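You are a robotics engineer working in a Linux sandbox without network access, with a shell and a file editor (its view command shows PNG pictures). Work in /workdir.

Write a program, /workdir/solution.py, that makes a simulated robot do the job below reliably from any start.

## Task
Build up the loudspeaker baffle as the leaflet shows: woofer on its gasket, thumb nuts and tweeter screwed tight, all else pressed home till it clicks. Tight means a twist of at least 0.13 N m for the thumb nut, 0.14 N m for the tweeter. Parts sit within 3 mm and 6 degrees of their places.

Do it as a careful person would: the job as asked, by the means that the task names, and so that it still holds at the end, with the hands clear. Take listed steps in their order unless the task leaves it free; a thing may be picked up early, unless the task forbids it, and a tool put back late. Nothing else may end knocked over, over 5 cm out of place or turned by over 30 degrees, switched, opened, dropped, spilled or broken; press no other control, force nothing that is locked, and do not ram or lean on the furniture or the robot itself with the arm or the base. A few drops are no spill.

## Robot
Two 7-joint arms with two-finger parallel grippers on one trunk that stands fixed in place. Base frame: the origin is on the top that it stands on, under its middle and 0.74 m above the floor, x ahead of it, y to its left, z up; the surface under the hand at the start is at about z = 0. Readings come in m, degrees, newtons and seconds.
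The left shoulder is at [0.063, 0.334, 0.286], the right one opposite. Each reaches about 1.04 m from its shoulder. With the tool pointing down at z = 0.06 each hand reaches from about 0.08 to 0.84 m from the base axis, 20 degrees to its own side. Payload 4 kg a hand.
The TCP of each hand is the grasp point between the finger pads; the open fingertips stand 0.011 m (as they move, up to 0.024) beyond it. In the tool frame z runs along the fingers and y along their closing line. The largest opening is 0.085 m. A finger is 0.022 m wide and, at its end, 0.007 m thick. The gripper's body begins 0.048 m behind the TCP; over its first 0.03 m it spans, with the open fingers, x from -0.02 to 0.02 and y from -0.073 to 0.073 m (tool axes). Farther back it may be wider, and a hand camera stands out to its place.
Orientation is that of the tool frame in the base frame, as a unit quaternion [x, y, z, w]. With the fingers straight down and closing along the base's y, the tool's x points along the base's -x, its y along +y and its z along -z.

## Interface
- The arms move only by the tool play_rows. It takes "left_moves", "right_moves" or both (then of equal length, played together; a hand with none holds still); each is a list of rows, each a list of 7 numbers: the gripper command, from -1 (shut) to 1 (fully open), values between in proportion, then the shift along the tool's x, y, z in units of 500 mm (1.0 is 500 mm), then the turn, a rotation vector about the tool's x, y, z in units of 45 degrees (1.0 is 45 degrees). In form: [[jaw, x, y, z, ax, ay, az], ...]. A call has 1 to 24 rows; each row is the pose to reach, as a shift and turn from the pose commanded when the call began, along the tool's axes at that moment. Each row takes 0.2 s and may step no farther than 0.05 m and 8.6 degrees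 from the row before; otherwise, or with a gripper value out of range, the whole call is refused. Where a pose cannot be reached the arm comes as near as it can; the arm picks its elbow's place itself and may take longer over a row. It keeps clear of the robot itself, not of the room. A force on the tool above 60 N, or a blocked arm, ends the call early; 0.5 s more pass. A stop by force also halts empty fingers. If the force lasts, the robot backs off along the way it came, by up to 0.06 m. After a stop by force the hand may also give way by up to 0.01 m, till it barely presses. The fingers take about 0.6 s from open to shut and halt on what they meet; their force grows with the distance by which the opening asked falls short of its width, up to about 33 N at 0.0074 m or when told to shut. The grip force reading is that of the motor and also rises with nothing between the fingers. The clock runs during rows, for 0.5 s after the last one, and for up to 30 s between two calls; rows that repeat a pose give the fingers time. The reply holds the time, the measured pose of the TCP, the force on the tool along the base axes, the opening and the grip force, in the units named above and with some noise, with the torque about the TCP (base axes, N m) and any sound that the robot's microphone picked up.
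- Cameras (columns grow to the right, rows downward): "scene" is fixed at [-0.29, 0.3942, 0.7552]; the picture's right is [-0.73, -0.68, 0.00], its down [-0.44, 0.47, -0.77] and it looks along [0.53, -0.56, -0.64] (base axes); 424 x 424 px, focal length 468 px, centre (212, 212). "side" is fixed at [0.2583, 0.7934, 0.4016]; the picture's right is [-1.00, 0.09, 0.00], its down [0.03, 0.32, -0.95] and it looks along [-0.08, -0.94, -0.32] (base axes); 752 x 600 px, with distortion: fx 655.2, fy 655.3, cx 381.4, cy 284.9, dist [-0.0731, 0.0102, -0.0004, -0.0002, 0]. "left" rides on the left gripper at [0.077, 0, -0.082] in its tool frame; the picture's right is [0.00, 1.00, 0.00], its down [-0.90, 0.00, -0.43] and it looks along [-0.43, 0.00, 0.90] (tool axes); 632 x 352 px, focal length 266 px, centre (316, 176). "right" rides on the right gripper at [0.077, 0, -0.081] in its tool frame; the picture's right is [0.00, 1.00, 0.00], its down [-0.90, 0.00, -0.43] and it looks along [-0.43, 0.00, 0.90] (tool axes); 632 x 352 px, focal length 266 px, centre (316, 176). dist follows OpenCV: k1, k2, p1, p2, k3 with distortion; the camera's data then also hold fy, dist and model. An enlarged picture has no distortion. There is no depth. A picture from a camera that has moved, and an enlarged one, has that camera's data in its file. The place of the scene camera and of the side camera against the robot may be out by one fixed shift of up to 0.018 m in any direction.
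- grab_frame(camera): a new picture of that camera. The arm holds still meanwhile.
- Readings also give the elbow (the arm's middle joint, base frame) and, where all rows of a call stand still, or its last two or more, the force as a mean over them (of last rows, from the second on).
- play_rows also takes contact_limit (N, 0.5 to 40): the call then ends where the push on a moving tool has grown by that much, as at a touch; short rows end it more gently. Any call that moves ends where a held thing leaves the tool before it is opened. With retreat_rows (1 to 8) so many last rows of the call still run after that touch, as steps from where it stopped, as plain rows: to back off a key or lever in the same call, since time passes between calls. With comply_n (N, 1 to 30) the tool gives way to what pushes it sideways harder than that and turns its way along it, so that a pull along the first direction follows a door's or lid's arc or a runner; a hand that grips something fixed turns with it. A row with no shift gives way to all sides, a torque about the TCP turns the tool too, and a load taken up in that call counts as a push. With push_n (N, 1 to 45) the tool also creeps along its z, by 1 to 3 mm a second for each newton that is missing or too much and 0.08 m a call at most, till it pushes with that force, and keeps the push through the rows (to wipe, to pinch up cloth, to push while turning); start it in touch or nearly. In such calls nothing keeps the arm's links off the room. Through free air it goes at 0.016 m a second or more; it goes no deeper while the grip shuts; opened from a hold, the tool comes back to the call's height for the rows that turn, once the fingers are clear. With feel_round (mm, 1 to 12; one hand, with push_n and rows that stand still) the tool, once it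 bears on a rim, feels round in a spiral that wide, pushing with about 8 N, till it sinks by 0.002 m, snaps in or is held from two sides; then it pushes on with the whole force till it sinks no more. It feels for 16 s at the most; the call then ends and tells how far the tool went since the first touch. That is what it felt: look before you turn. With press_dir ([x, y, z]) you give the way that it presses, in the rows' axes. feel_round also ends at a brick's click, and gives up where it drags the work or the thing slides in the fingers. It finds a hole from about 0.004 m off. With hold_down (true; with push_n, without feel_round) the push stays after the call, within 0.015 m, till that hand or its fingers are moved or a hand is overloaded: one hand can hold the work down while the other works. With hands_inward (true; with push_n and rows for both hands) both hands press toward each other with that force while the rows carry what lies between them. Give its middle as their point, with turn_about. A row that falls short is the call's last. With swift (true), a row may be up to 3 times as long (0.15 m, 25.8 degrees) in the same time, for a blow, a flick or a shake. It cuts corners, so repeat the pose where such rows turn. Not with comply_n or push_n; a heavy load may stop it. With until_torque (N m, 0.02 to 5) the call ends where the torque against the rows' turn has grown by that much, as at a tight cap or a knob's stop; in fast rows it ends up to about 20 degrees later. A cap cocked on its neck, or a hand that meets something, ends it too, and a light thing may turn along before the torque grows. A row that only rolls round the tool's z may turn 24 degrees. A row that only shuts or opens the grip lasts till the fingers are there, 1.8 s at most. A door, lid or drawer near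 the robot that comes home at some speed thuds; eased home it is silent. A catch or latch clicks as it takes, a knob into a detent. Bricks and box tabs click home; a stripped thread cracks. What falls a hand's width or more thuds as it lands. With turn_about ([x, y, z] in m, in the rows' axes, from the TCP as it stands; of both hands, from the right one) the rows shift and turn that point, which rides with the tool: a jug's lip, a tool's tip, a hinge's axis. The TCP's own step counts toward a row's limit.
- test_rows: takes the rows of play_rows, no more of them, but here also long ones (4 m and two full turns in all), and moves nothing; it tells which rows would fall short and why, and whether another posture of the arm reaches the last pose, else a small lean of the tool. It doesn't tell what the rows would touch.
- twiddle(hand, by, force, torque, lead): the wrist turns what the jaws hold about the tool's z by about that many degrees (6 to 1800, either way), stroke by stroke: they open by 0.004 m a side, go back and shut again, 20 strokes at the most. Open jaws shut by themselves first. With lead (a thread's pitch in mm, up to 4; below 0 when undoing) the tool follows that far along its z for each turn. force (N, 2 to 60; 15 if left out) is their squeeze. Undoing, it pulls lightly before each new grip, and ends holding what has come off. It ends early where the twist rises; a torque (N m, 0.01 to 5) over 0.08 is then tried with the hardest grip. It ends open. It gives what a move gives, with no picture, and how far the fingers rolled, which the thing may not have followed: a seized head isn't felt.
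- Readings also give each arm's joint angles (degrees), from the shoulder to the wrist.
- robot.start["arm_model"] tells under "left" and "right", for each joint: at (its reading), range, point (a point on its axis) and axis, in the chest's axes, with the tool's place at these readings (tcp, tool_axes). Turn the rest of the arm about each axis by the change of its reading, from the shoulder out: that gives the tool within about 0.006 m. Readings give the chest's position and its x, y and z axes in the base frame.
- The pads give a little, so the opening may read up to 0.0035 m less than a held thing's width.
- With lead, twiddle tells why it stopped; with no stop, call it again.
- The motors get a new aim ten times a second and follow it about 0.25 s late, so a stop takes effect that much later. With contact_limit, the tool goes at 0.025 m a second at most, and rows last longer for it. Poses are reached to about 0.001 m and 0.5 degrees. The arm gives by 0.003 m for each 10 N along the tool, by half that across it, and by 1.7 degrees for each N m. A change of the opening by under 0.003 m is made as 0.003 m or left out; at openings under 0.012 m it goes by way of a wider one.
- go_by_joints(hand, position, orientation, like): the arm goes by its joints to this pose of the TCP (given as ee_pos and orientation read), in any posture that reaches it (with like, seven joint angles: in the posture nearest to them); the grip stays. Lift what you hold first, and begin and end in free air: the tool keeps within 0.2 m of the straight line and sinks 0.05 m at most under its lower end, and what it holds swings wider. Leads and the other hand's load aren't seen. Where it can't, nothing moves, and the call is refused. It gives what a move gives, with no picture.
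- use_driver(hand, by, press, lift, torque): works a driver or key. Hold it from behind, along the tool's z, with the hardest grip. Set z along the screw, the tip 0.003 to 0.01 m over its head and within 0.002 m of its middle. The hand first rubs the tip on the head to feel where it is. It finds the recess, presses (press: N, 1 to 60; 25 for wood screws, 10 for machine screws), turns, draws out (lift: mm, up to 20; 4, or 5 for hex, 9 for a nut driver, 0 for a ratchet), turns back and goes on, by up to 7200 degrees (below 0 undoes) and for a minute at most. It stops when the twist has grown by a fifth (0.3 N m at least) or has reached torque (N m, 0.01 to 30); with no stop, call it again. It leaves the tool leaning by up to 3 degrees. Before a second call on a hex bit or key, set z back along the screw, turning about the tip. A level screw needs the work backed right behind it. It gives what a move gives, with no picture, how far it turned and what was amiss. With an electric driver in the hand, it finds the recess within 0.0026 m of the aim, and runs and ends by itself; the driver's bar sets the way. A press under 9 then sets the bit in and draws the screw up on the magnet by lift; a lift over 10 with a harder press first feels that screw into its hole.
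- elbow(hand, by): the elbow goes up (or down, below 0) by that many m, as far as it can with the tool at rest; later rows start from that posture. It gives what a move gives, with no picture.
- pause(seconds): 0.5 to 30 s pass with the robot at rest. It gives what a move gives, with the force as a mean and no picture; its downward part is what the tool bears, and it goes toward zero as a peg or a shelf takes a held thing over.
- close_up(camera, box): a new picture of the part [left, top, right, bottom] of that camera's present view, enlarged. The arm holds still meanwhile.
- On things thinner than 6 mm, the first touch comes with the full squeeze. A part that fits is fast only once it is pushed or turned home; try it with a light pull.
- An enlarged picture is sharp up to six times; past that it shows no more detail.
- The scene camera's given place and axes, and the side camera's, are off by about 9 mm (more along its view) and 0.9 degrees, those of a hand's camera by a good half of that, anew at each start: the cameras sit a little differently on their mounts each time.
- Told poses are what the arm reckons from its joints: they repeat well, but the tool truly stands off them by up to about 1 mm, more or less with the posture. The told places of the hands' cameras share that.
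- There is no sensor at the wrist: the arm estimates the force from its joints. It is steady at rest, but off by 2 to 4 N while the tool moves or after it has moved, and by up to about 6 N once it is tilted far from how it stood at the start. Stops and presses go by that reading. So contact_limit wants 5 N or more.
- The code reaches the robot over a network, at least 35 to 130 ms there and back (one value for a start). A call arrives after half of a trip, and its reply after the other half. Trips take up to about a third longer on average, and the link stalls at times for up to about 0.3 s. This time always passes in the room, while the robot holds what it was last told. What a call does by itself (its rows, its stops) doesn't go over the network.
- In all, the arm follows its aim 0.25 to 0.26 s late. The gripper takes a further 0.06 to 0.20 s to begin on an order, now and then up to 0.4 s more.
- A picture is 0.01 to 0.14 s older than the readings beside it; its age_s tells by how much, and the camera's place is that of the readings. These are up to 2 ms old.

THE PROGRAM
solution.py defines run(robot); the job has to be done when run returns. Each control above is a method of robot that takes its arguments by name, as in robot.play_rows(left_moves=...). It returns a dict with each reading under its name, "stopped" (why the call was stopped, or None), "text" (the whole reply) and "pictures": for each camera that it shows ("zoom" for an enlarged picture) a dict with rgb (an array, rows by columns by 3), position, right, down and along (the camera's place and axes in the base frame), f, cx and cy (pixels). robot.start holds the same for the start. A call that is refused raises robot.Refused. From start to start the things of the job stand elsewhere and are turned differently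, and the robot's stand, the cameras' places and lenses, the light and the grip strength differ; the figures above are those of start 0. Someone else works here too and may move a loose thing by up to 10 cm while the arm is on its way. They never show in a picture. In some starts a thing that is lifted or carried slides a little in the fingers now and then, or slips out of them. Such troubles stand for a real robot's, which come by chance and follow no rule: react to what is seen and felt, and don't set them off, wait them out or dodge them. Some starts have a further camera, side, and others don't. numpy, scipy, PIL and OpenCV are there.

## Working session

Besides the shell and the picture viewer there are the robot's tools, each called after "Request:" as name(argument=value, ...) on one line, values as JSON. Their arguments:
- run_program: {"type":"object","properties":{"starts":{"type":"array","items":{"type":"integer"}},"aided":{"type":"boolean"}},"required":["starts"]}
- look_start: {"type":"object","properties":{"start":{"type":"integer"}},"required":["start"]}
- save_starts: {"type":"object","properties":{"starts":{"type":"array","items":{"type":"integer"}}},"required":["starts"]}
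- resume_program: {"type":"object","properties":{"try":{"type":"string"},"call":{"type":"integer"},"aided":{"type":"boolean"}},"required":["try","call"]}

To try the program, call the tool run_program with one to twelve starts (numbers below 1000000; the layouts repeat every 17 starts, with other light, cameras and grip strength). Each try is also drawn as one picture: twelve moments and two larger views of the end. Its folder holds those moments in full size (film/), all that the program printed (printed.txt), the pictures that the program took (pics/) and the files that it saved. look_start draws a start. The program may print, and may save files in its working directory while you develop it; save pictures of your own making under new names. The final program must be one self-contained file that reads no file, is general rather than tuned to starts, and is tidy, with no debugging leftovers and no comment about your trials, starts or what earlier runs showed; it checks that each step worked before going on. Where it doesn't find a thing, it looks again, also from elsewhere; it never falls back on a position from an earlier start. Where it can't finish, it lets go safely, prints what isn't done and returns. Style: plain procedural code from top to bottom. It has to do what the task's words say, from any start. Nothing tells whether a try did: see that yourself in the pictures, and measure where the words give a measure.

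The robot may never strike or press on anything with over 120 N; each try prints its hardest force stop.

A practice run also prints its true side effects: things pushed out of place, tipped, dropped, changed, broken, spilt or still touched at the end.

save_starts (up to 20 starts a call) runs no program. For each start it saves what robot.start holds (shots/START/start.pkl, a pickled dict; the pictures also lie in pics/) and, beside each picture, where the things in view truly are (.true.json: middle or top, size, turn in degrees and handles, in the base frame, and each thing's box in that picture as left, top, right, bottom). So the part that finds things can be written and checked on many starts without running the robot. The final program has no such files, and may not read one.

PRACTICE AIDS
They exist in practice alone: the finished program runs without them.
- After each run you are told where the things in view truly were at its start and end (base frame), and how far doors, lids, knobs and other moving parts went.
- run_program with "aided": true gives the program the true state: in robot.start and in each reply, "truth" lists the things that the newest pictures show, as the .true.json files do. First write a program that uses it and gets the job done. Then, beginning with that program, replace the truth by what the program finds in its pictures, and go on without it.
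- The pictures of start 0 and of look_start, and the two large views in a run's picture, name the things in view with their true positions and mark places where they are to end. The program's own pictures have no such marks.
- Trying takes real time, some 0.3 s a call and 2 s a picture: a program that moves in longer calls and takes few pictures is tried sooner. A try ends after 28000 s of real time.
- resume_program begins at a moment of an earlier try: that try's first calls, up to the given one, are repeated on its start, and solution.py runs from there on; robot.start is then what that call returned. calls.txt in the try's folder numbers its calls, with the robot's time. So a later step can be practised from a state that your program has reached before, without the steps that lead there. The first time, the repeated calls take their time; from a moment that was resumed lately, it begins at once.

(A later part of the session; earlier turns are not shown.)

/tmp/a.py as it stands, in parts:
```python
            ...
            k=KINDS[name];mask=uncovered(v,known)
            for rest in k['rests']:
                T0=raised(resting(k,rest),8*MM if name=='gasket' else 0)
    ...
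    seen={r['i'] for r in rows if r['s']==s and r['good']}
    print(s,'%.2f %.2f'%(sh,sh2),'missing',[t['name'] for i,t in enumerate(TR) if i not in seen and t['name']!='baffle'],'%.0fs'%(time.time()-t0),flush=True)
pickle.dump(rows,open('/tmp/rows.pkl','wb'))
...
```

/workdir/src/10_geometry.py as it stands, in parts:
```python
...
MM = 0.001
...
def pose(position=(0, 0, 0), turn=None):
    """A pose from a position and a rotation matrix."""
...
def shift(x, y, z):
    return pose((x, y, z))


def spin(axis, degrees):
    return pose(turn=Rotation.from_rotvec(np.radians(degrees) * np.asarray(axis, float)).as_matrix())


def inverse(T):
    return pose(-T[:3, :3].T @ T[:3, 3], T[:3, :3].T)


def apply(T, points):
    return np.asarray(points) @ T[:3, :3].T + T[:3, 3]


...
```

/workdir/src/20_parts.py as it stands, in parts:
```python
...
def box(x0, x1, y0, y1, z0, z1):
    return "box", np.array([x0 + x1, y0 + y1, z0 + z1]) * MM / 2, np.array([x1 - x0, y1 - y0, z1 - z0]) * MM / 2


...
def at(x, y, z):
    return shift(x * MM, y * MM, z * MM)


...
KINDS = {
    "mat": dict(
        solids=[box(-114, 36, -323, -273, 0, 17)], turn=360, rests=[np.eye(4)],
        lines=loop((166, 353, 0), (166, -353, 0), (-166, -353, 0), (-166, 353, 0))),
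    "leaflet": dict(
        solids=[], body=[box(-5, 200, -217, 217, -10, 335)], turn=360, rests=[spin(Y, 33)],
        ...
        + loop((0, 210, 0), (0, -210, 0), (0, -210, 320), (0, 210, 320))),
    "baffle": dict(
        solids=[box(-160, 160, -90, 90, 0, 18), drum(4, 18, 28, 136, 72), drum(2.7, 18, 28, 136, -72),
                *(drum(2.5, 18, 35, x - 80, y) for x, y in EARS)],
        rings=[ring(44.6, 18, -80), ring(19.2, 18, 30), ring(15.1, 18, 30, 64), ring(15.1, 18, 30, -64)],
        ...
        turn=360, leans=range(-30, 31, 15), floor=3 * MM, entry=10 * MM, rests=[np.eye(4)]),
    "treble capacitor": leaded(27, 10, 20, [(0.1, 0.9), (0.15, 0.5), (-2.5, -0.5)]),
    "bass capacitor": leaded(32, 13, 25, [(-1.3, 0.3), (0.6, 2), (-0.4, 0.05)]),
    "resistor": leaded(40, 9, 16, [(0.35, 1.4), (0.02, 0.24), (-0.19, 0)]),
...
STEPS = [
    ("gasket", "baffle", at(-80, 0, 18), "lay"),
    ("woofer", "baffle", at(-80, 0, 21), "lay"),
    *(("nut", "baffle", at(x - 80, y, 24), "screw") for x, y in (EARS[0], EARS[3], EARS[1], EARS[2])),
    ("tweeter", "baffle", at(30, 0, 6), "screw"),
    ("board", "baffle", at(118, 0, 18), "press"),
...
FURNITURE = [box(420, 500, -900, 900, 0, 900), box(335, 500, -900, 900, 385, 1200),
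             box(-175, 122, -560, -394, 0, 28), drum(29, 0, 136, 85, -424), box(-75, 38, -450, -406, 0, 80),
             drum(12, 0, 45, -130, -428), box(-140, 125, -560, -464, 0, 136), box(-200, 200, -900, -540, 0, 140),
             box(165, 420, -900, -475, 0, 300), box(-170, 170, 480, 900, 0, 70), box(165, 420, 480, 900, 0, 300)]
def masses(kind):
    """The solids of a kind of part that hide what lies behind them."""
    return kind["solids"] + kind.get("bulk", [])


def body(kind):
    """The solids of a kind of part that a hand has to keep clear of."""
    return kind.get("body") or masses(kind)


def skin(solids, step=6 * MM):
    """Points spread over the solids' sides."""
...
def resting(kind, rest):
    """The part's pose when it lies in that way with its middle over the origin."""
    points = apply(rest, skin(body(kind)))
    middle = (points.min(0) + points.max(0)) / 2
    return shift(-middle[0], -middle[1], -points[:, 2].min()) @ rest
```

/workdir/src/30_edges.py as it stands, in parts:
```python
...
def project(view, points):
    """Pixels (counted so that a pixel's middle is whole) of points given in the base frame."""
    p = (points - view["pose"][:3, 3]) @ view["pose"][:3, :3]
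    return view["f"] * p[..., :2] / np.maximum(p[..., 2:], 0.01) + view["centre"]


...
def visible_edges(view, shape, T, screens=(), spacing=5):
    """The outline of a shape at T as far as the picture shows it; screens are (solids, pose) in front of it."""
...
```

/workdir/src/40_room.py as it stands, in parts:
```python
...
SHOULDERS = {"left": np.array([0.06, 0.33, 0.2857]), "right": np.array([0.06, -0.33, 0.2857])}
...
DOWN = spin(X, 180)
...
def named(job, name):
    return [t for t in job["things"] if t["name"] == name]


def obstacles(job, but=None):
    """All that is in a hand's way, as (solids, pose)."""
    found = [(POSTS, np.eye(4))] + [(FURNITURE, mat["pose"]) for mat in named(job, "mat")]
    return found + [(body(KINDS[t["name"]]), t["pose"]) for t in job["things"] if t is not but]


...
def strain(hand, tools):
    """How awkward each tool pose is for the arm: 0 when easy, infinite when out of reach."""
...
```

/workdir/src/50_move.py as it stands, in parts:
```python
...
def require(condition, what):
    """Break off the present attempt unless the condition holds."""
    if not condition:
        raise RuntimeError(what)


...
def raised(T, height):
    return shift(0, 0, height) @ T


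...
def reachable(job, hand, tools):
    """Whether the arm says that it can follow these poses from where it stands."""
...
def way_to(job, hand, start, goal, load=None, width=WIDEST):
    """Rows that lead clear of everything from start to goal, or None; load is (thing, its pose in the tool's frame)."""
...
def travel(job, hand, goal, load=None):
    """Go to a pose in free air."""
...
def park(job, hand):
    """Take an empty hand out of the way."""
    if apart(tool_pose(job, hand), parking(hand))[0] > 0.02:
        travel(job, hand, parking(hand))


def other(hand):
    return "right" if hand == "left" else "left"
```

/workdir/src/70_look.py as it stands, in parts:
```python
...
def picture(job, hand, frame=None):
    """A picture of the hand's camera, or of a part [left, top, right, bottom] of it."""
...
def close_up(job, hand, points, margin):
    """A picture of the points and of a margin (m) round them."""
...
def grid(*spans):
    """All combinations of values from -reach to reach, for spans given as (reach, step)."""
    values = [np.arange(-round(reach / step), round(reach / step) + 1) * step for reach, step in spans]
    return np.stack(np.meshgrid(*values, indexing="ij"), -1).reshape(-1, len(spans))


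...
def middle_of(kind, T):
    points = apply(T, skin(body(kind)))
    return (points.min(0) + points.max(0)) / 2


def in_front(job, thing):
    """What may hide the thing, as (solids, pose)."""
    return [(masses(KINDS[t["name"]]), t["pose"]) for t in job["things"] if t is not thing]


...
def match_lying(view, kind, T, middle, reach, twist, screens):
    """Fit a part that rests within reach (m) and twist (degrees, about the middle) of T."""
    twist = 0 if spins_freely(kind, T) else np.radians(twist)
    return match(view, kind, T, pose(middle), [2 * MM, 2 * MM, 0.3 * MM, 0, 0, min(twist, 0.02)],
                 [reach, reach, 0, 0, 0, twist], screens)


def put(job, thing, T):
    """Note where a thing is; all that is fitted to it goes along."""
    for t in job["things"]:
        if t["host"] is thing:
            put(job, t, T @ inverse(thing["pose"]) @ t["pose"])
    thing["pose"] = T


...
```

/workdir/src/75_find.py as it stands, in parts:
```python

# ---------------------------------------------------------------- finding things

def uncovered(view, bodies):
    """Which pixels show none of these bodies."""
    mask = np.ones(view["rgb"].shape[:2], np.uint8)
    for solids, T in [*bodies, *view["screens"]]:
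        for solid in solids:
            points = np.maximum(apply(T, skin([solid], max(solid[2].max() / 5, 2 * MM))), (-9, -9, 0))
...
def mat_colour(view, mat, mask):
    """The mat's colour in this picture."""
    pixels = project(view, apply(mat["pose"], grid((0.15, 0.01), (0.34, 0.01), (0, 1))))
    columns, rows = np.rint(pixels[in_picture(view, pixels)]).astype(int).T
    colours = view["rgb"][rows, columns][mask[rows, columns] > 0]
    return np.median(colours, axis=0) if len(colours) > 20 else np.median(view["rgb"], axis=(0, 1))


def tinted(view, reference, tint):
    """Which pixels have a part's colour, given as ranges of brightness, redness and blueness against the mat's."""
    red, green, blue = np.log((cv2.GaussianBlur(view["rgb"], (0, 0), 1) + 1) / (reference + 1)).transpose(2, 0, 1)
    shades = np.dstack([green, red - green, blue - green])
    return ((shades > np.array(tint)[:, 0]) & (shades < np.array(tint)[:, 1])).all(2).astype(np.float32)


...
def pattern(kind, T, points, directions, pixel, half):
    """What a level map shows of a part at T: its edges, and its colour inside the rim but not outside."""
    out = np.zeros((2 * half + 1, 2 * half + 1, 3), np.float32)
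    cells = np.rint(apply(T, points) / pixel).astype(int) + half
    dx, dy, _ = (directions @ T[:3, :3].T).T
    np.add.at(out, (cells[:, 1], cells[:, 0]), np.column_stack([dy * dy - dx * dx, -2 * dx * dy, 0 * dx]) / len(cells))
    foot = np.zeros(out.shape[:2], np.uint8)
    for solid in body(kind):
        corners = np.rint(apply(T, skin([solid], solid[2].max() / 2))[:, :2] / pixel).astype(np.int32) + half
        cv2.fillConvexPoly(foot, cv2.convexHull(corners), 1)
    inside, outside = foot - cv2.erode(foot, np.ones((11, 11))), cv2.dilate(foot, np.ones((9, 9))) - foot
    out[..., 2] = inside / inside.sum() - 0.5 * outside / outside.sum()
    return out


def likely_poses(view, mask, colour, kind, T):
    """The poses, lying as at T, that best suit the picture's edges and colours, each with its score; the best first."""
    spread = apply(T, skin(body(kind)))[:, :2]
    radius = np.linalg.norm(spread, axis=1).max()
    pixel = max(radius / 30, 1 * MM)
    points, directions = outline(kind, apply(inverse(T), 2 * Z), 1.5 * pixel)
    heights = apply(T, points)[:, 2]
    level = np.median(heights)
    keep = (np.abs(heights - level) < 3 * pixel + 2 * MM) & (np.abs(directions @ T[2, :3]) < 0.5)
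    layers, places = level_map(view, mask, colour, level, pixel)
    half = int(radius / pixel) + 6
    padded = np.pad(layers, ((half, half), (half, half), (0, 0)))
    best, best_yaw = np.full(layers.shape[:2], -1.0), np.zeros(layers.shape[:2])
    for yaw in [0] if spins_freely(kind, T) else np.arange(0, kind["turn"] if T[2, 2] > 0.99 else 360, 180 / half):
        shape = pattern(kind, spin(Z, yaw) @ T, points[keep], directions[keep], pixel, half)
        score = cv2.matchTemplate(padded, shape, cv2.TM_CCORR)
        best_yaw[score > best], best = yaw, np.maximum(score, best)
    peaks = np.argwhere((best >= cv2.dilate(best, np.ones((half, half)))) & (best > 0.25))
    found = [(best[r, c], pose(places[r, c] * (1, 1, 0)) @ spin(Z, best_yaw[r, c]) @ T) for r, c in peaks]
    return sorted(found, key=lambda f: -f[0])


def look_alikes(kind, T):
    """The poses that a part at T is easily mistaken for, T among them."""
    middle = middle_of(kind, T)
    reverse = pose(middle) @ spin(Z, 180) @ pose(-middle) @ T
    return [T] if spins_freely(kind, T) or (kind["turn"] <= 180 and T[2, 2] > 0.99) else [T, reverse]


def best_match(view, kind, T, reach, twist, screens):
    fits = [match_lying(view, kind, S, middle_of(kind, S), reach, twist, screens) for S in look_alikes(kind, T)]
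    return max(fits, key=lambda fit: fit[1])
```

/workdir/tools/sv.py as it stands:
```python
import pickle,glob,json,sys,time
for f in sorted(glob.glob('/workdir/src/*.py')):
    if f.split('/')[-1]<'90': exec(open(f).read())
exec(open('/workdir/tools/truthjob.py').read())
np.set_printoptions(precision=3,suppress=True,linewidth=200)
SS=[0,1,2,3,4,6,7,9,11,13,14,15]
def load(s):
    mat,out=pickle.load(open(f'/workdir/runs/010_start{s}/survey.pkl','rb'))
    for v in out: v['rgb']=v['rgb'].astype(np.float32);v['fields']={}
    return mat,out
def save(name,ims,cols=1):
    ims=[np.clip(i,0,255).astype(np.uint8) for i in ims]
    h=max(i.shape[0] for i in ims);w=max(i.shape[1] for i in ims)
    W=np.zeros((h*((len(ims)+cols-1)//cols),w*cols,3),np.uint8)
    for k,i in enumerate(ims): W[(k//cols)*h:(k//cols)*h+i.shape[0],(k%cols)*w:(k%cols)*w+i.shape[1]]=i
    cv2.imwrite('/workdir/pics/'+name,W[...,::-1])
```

```bash
sleep 45; tail -12 /tmp/bash_jobs.1000/387ee4b0fdef/stdout; cd /workdir; cat > /tmp/b.py <<'EOF'
exec(open('/workdir/tools/sv.py').read())
rows=pickle.load(open('/tmp/rows.pkl','rb'));D={s:load(s)[1] for s in SS}
def crop(r):
    v=D[r['s']][r['vi']];k=KINDS[r['name']];c=project(v,middle_of(k,r['S']));z=1.4 if r['name']=='tube' else 3
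    A=np.array([[z,0,90-z*c[0]],[0,z,90-z*c[1]]]);im=cv2.warpAffine(v['rgb'],A,(180,180),flags=cv2.INTER_CUBIC).clip(0,255).astype(np.uint8).copy()
    for u in project(v,apply(r['S'],visible_edges(v,k,r['S'])[0])): cv2.circle(im,tuple(np.rint(A@[*u,1]).astype(int).tolist()),0,(0,255,0),-1)
    cv2.putText(im,'%d %s %.2f %.2f %s'%(r['s'],r['name'][:4],r['share'],r['sc'],'+' if r['good'] else ''),(2,12),0,.45,(255,255,0));return im
ims=[crop(r) for r in [x for x in rows if x['name']=='tube' and x['s'] in(1,3,6,13,14) and x['vi']==1 and abs(x['S'][2,2])<.5]]
ims+=[crop(r) for r in rows if (r['s'],r['name'],r['near']) in((4,'treble capacitor','treble capacitor'),(7,'bass capacitor','bass capacitor'))]
save('t.png',ims,9)
EOF
python /tmp/b.py
```

```text
15 0.89 0.95 missing [] 48s
gasket 12 true [0.97 0.98 0.98] [1.34 1.35 1.39] flips 0 false [(0.37, 0.27, 'bass'), (0.32, 0.27, ''), (0.32, 0.27, ''), (0.33, 0.25, '')]
woofer 11 true [0.7  0.7  0.71] [1.09 1.13 1.14] flips 0 false [(0.19, 0.79, ''), (0.44, 0.5, 'gask'), (0.31, 0.56, ''), (0.32, 0.5, 'gask')]
nut 48 true [0.85 0.91 0.92] [1.03 1.06 1.15] flips 0 false [(0.86, 0.51, ''), (0.89, 0.29, ''), (0.74, 0.29, 'smal'), (0.57, 0.43, '')]
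tweeter 11 true [0.94 0.95 0.95] [1.45 1.51 1.52] flips 0 false [(0.48, 1.32, 'larg'), (0.52, 1.26, 'larg'), (0.46, 1.26, 'larg'), (0.45, 1.23, 'larg')]
board 11 true [0.87 0.94 0.96] [1.03 1.14 1.16] flips 0 false [(0.67, 0.28, ''), (0.34, 0.55, ''), (0.6, 0.27, ''), (0.38, 0.47, '')]
treble capacitor 11 true [0.77 0.84 0.89] [1.19 1.35 1.39] flips 1 false [(0.81, 0.44, 'resi'), (0.79, 0.45, 'resi'), (0.62, 0.61, 'nut'), (0.61, 0.61, 'nut')]
bass capacitor 11 true [0.71 0.82 0.92] [1.6  1.65 1.65] flips 0 false [(0.84, 0.77, 'treb'), (0.82, 0.67, 'treb'), (0.69, 0.68, 'treb'), (0.57, 0.78, 'treb')]
resistor 12 true [0.72 0.76 0.85] [1.38 1.43 1.45] flips 0 false [(0.64, 0.95, ''), (0.57, 0.99, ''), (0.62, 0.93, ''), (0.47, 1.07, '')]
large coil 12 true [0.92 0.95 0.96] [1.65 1.66 1.69] flips 0 false [(0.65, 1.26, 'smal'), (0.59, 1.21, 'smal'), (0.55, 1.25, 'smal'), (0.49, 1.26, 'smal')]
small coil 12 true [0.94 0.95 0.96] [1.58 1.65 1.67] flips 0 false [(0.54, 0.96, 'nut'), (0.58, 0.9, 'nut'), (0.52, 0.88, ''), (0.45, 0.91, '')]
tube 16 true [0.62 0.64 0.65] [1.11 1.11 1.15] flips 0 false [(0.46, 1.74, 'larg'), (0.4, 1.77, 'larg'), (0.35, 1.79, 'larg'), (0.45, 1.69, 'larg')]
```

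View /workdir/pics/t.png

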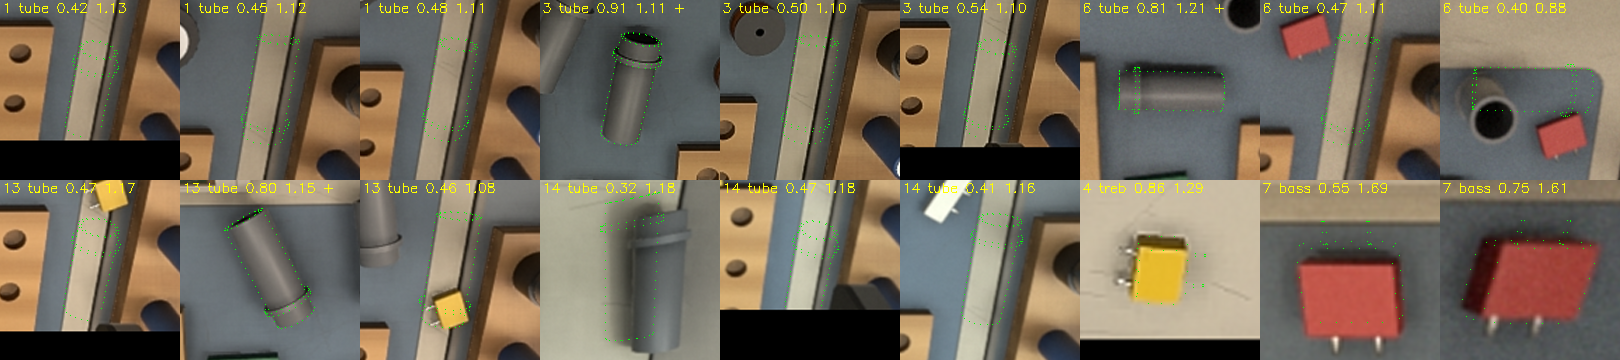

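```bash
cd /workdir && python - <<'EOF'
p='src/75_find.py';s=open(p).read()
s=s.replace("out[..., 2] = inside / inside.sum() - 0.5 * outside / outside.sum()","out[..., 2] = 2 * inside / inside.sum() - outside / outside.sum()")
s=s.replace('''    middle = middle_of(kind, T)
    reverse''','''    middle = apply(T, body(kind)[0][1])
    reverse''')
open(p,'w').write(s)
s=open('/tmp/a.py').read()
s=s.replace("for rest in k['rests']:","for rest in k['rests'] if name in sys.argv[1].split(',') else []:")
s=s.replace("if i not in seen and t['name']!='baffle'","if i not in seen and t['name'] in sys.argv[1].split(',')")
s=s.replace("    print(s,'%.2f %.2f'%(sh,sh2),'missing'","    print(s,'missing'").replace("flush=True","end='; '")
open('/tmp/a.py','w').write(s)
EOF
python /tmp/a.py "tube,bass capacitor,treble capacitor,resistor"; sed -i "s/if x\['name'\]=='tube' and x\['s'\] in(1,3,6,13,14) and x\['vi'\]==1 and abs(x\['S'\]\[2,2\])<.5/if x['name']=='tube' and x['near']=='tube' and x['sc']>1.2 and x['share']<.75 and x['inside']>.95/" /tmp/b.py; python /tmp/b.py
```

```text
0 missing [] 41s; 1 missing [] 40s; 2 missing [] 43s; 3 missing [] 42s; 4 missing [] 30s; 6 missing ['tube'] 43s; 7 missing [] 39s; 9 missing [] 38s; 11 missing [] 39s; 13 missing [] 38s; 14 missing ['tube'] 42s; 15 missing [] 39s; treble capacitor 12 true [0.85 0.86 0.86] [1.81 2.06 2.12] flips 0 false [(0.61, 0.86, 'nut'), (0.68, 0.77, 'nut'), (0.62, 0.81, 'nut'), (0.57, 0.84, 'nut')]
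bass capacitor 12 true [0.71 0.8  0.82] [2.37 2.47 2.49] flips 0 false [(0.84, 0.77, 'treb'), (0.78, 0.78, 'treb'), (0.78, 0.74, 'treb'), (0.82, 0.67, 'treb')]
resistor 12 true [0.72 0.76 0.84] [2.12 2.14 2.18] flips 0 false [(0.79, 1.68, ''), (0.72, 1.67, ''), (0.69, 1.68, ''), (0.67, 1.68, '')]
tube 19 true [0.65 0.67 0.73] [1.84 1.84 1.88] flips 0 false [(0.46, 2.6, 'larg'), (0.35, 2.67, 'larg'), (0.4, 2.59, 'larg'), (0.4, 2.56, 'larg')]
```

View /workdir/pics/t.png

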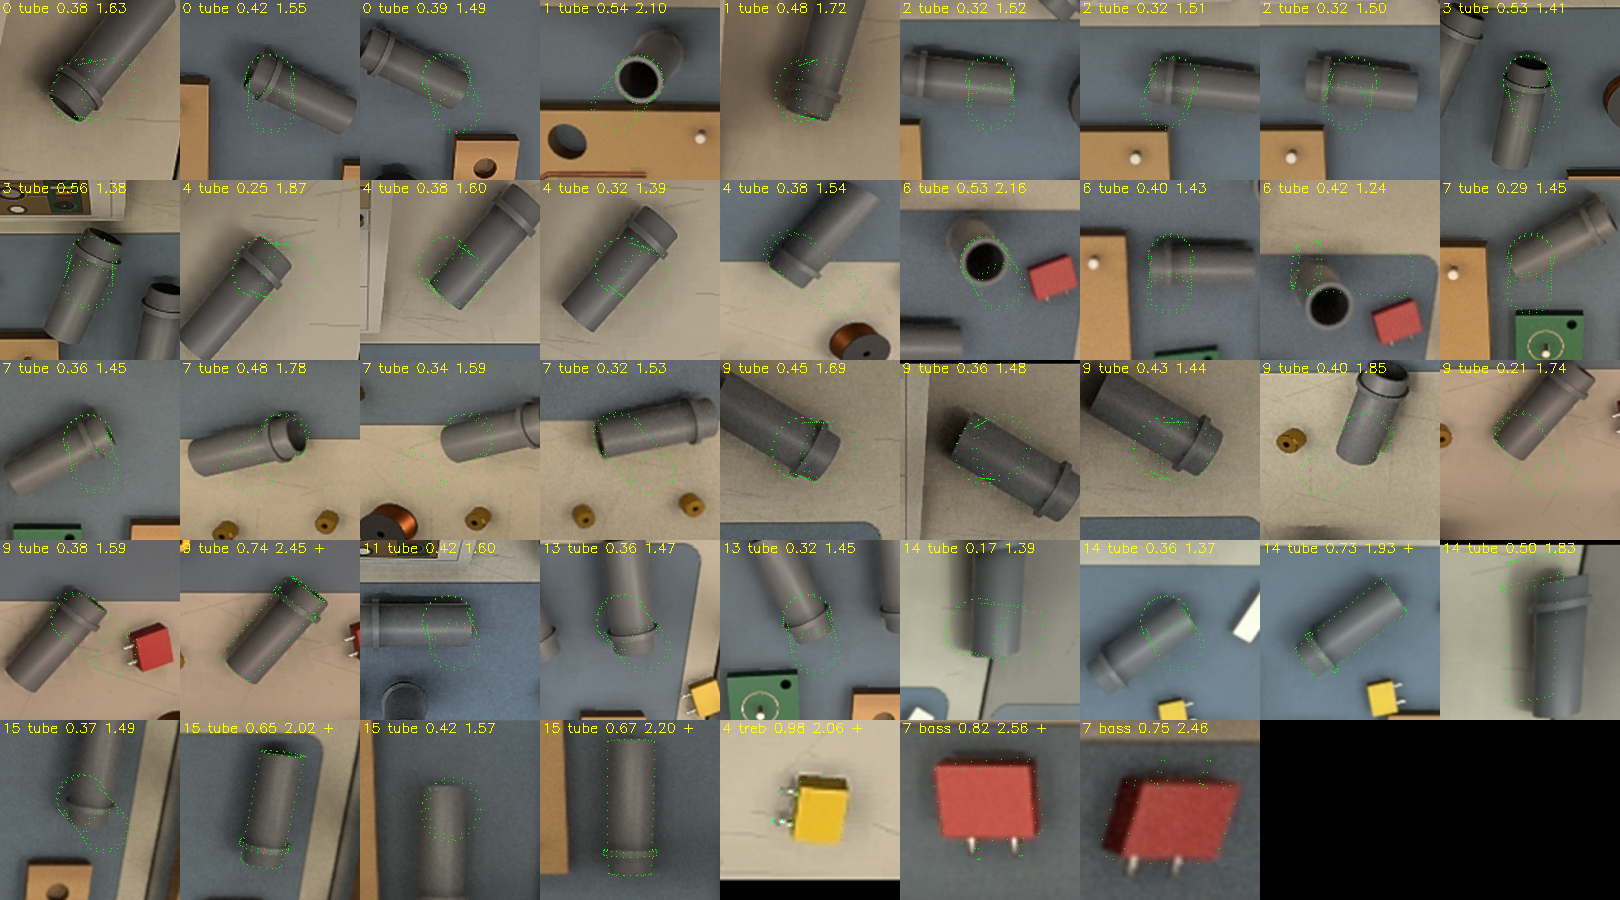

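```bash
cd /workdir && python - <<'EOF'
p='src/75_find.py';s=open(p).read()
s=s.replace("level = np.median(heights)","level = np.percentile(heights, 65)")
s+='''

def is_over(solid, T, point):
    """Whether the point lies over or under a box."""
    return (np.abs(apply(inverse(T), point) - solid[1])[:2] < solid[2][:2]).all()


def on_bench(job, point):
    x, y, _ = apply(inverse(named(job, "mat")[0]["pose"]), point)
    return x < 0.34 and -0.47 < y < 0.46 and point[0] > -0.05


def guesses(job, view, name, fallen):
    """Where a loose part may lie in this picture, as (score, pose, the level it lies on); the best first."""
    kind, mat = KINDS[name], named(job, "mat")[0]
    supports = [t for t in job["things"] if t["name"] in ("mat", "baffle", "board")] if fallen else []
    found = []
    for support in [None] + supports:
        beneath = [support, support["host"]] if support else []
        bodies = [(body(KINDS[t["name"]]), t["pose"]) for t in job["things"]
                  if not any(t is s for s in beneath) and not (name == "gasket" and t["name"] == "stand")]
        mask = uncovered(view, bodies + [(FURNITURE, mat["pose"])])
        colour = tinted(view, view["mat"], kind["tint"])
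        top = support and KINDS[support["name"]]["solids"][0]
        ground = apply(support["pose"], top[1] + top[2])[2] if support else 0
        lifts = [8 * MM, 0] if name == "gasket" and not support else [0]
        for T in (raised(resting(kind, rest), ground + lift) for lift in lifts
                  for rest in kind["rests"] + (kind.get("falls", []) if fallen else [])):
            found += [(score, S, ground) for score, S in likely_poses(view, mask, colour, kind, T)
                      if on_bench(job, S[:3, 3]) and (not support or is_over(top, support["pose"], middle_of(kind, S)))]
    return sorted(found, key=lambda f: -f[0])


def missing(job):
    """The names of the parts that are not all known, the large ones first."""
    return [name for name in BY_SIZE if len(named(job, name)) < sum(step[0] == name for step in STEPS)]


def look_for(job, hand, name, view, fallen):
    """Note a part that the picture shows and that an enlarged picture confirms; False if there is none."""
    kind, screens = KINDS[name], in_front(job, None)
    reach = 0.2 * np.ptp(skin(body(kind)), axis=0).max()
    rough = [(*best_match(view, kind, T, min(reach, 16 * MM), 8, screens), score, ground)
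             for score, T, ground in guesses(job, view, name, fallen)[:6]]
    for T, share, score, ground in sorted(rough, key=lambda r: -r[1] - 0.3 * r[2])[:3]:
        if share < 0.45:
            continue
        zoom = close_up(job, hand, apply(T, skin(body(kind))), 15 * MM)
        S, share = best_match(zoom, kind, T, 6 * MM, 8, screens)
        if share > 0.55:
            job["things"].append(dict(name=name, pose=raised(S, T[2, 3] - S[2, 3]), ground=ground, host=None))
            if name == "gasket" and not named(job, "stand"):
                S, _ = best_match(zoom, KINDS["stand"], pose(S[:3, 3] * (1, 1, 0)), 5 * MM, 45, screens)
                job["things"].append(dict(name="stand", pose=S, host=None))
            return True
    return False


def go_over(job, point, height, turn):
    """Bring a camera over a point of the bench; the hand that carries it."""
    tools = [shift(point[0], point[1], height) @ spin(Z, turn + extra) @ shift(0.02, 0, 0) @ DOWN for extra in (0, 60, -60)]
    options = [(3 * k + strain(hand, tool[None])[0] + np.linalg.norm(point - SHOULDERS[hand]), hand, k)
               for k, tool in enumerate(tools) for hand in SHOULDERS]
    for cost, hand, k in sorted(options):
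        if np.isfinite(cost) and way_to(job, hand, job["aim"][hand], tools[k]):
            park(job, other(hand))
            if reachable(job, hand, way_to(job, hand, job["aim"][hand], tools[k])):
                job["jaw"][hand] = 1.0
                travel(job, hand, tools[k])
                return hand
    return None


def find_baffle(job):
    """Find the baffle, wherever it lies, and the mat under it."""
    kind = KINDS["baffle"]
    for point in ((0.44, -0.16, 0), (0.44, 0.1, 0), (0.4, -0.4, 0), (0.3, -0.16, 0)):
        hand = go_over(job, np.array(point), 0.33, 0)
        if not hand:
            continue
        view = picture(job, hand)
        screens = [(masses(KINDS[t["name"]]), t["pose"]) for t in job["things"] if t["name"] == "leaflet"]
        rough = likely_poses(view, uncovered(view, []), tinted(view, np.median(view["rgb"]), kind["tint"]), kind, np.eye(4))
        T, share = max([best_match(view, kind, T, 10 * MM, 5, screens) for _, T in rough[:4]] + [(None, 0)], key=lambda f: f[1])
        if share < 0.6:
            continue
        if named(job, "baffle"):
            return put(job, named(job, "baffle")[0], raised(T, -T[2, 3]))
        mat, share = match_lying(view, KINDS["mat"], pose(T[:3, 3] * (1, 1, 0)), T[:3, 3], 0.11, 6, [(masses(kind), T)])
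        if share > 0.55:
            job["things"] += [dict(name=name, pose=raised(S, -S[2, 3]), host=None) for name, S in (("baffle", T), ("mat", mat))]
            return
    require(False, "the baffle and its mat are not to be seen")


def find_leaflet(job):
    """The leaflet stands behind the mat, in the way of the hands."""
    mat = named(job, "mat")[0]["pose"]
    likely = mat @ at(174, 4, 0) @ KINDS["leaflet"]["rests"][0]
    for point in ((0.17, -0.2, 0), (0.17, -0.05, 0), (0.12, 0.1, 0)):
        hand = go_over(job, apply(mat, point), 0.33, 0)
        if hand:
            T, share = match_lying(picture(job, hand, TILE), KINDS["leaflet"], likely, likely[:3, 3], 0.05, 5, [])
            if share > 0.55:
                return job["things"].append(dict(name="leaflet", pose=T, host=None))
    require(False, "the leaflet is not to be seen")


def find_parts(job, hint=None):
    """Look for all parts that are not known: round the hint first, then all over the bench, from several sides."""
    mat = named(job, "mat")[0]["pose"]
    lookouts = [] if hint is None else [(hint, 0.33, 0), (hint, 0.22, 90), (hint, 0.22, -90)]
    lookouts += [(apply(mat, (x, y, 0)), 0.33, 0) for x, y in ((0.17, -0.2), (-0.12, -0.2), (-0.12, 0.18), (0.17, 0.18))]
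    lookouts += [(apply(mat, (x, y, 0)), 0.26, turn) for y, turn in ((-0.3, -90), (0, 0), (0.25, 90)) for x in (0.1, -0.16)]
    for number, (point, height, turn) in enumerate(lookouts):
        hand = missing(job) and go_over(job, point, height, turn)
        if hand:
            view = picture(job, hand, TILE)
            view["mat"] = mat_colour(view, mat, uncovered(view, obstacles(job)))
            for fallen in (False, True) if hint is not None or number > 3 else (False,):
                for name in missing(job):
                    while name in missing(job) and look_for(job, hand, name, view, fallen):
                        pass
'''
s=s.replace('''# ---------------------------------------------------------------- finding things
''','''# ---------------------------------------------------------------- finding things

TILE = (105, 0, 527, 235)
BY_SIZE = ["woofer", "gasket", "board", "tweeter", "tube", "large coil", "small coil", "bass capacitor",
           "treble capacitor", "resistor", "nut"]

''')
s=s.replace('apply(mat["pose"], grid(','apply(mat, grid(').replace("(best > 0.25))","(best > 1))")
s=s.replace("tinted(view, np.median(view[\"rgb\"]), kind[\"tint\"])","tinted(view, np.median(view[\"rgb\"], axis=(0, 1)), kind[\"tint\"])")
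open(p,'w').write(s)

p='src/20_parts.py';s=open(p).read()
s=s.replace('''    "baffle": dict(
''','''    "baffle": dict(
        tint=[(-0.5, 1), (0.1, 0.7), (-0.9, -0.1)],
''')
open(p,'w').write(s)
EOF
cat > /tmp/c.py <<'EOF'
exec(open('/workdir/tools/sv.py').read())
for s in SS:
    m,o=load(s);v=o[0];k=KINDS['baffle']
    col=tinted(v,np.median(v['rgb'],axis=(0,1)),k['tint'])
    R=likely_poses(v,uncovered(v,[]),col,k,np.eye(4))
    F=[best_match(v,k,T,10*MM,5,[]) for _,T in R[:4]]
    B=max(F,key=lambda f:f[1])[0]
    px=np.rint(project(v,apply(B,[(.1,.04,.018),(-.14,0,.018)]))).astype(int);c=np.log(v['rgb'][px[:,1],px[:,0]]/np.median(v['rgb'],axis=(0,1)))[0]
    print(s,[round(float(r[0]),2) for r in R[:4]],[round(float(f[1]),2) for f in F],np.array([c[1],c[0]-c[1],c[2]-c[1]]))
EOF
python /tmp/c.py
```

```text
0 [2.13] [0.88] [ 0.252  0.272 -0.321]
1 [2.18] [0.99] [ 0.225  0.25  -0.3  ]
2 [2.21] [0.97] [ 0.229  0.265 -0.319]
3 [2.02] [0.95] [ 0.276  0.233 -0.304]
4 [2.16] [1.0] [ 0.17   0.247 -0.298]
6 [2.18] [0.92] [ 0.225  0.266 -0.311]
7 [2.2] [0.95] [ 0.221  0.253 -0.342]
9 [2.2] [0.94] [ 0.231  0.272 -0.333]
11 [2.17] [0.98] [ 0.208  0.297 -0.3  ]
13 [2.21] [0.98] [ 0.214  0.271 -0.317]
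14 [2.18] [0.98] [ 0.215  0.263 -0.308]
15 [2.23] [0.89] [ 0.243  0.297 -0.317]
```

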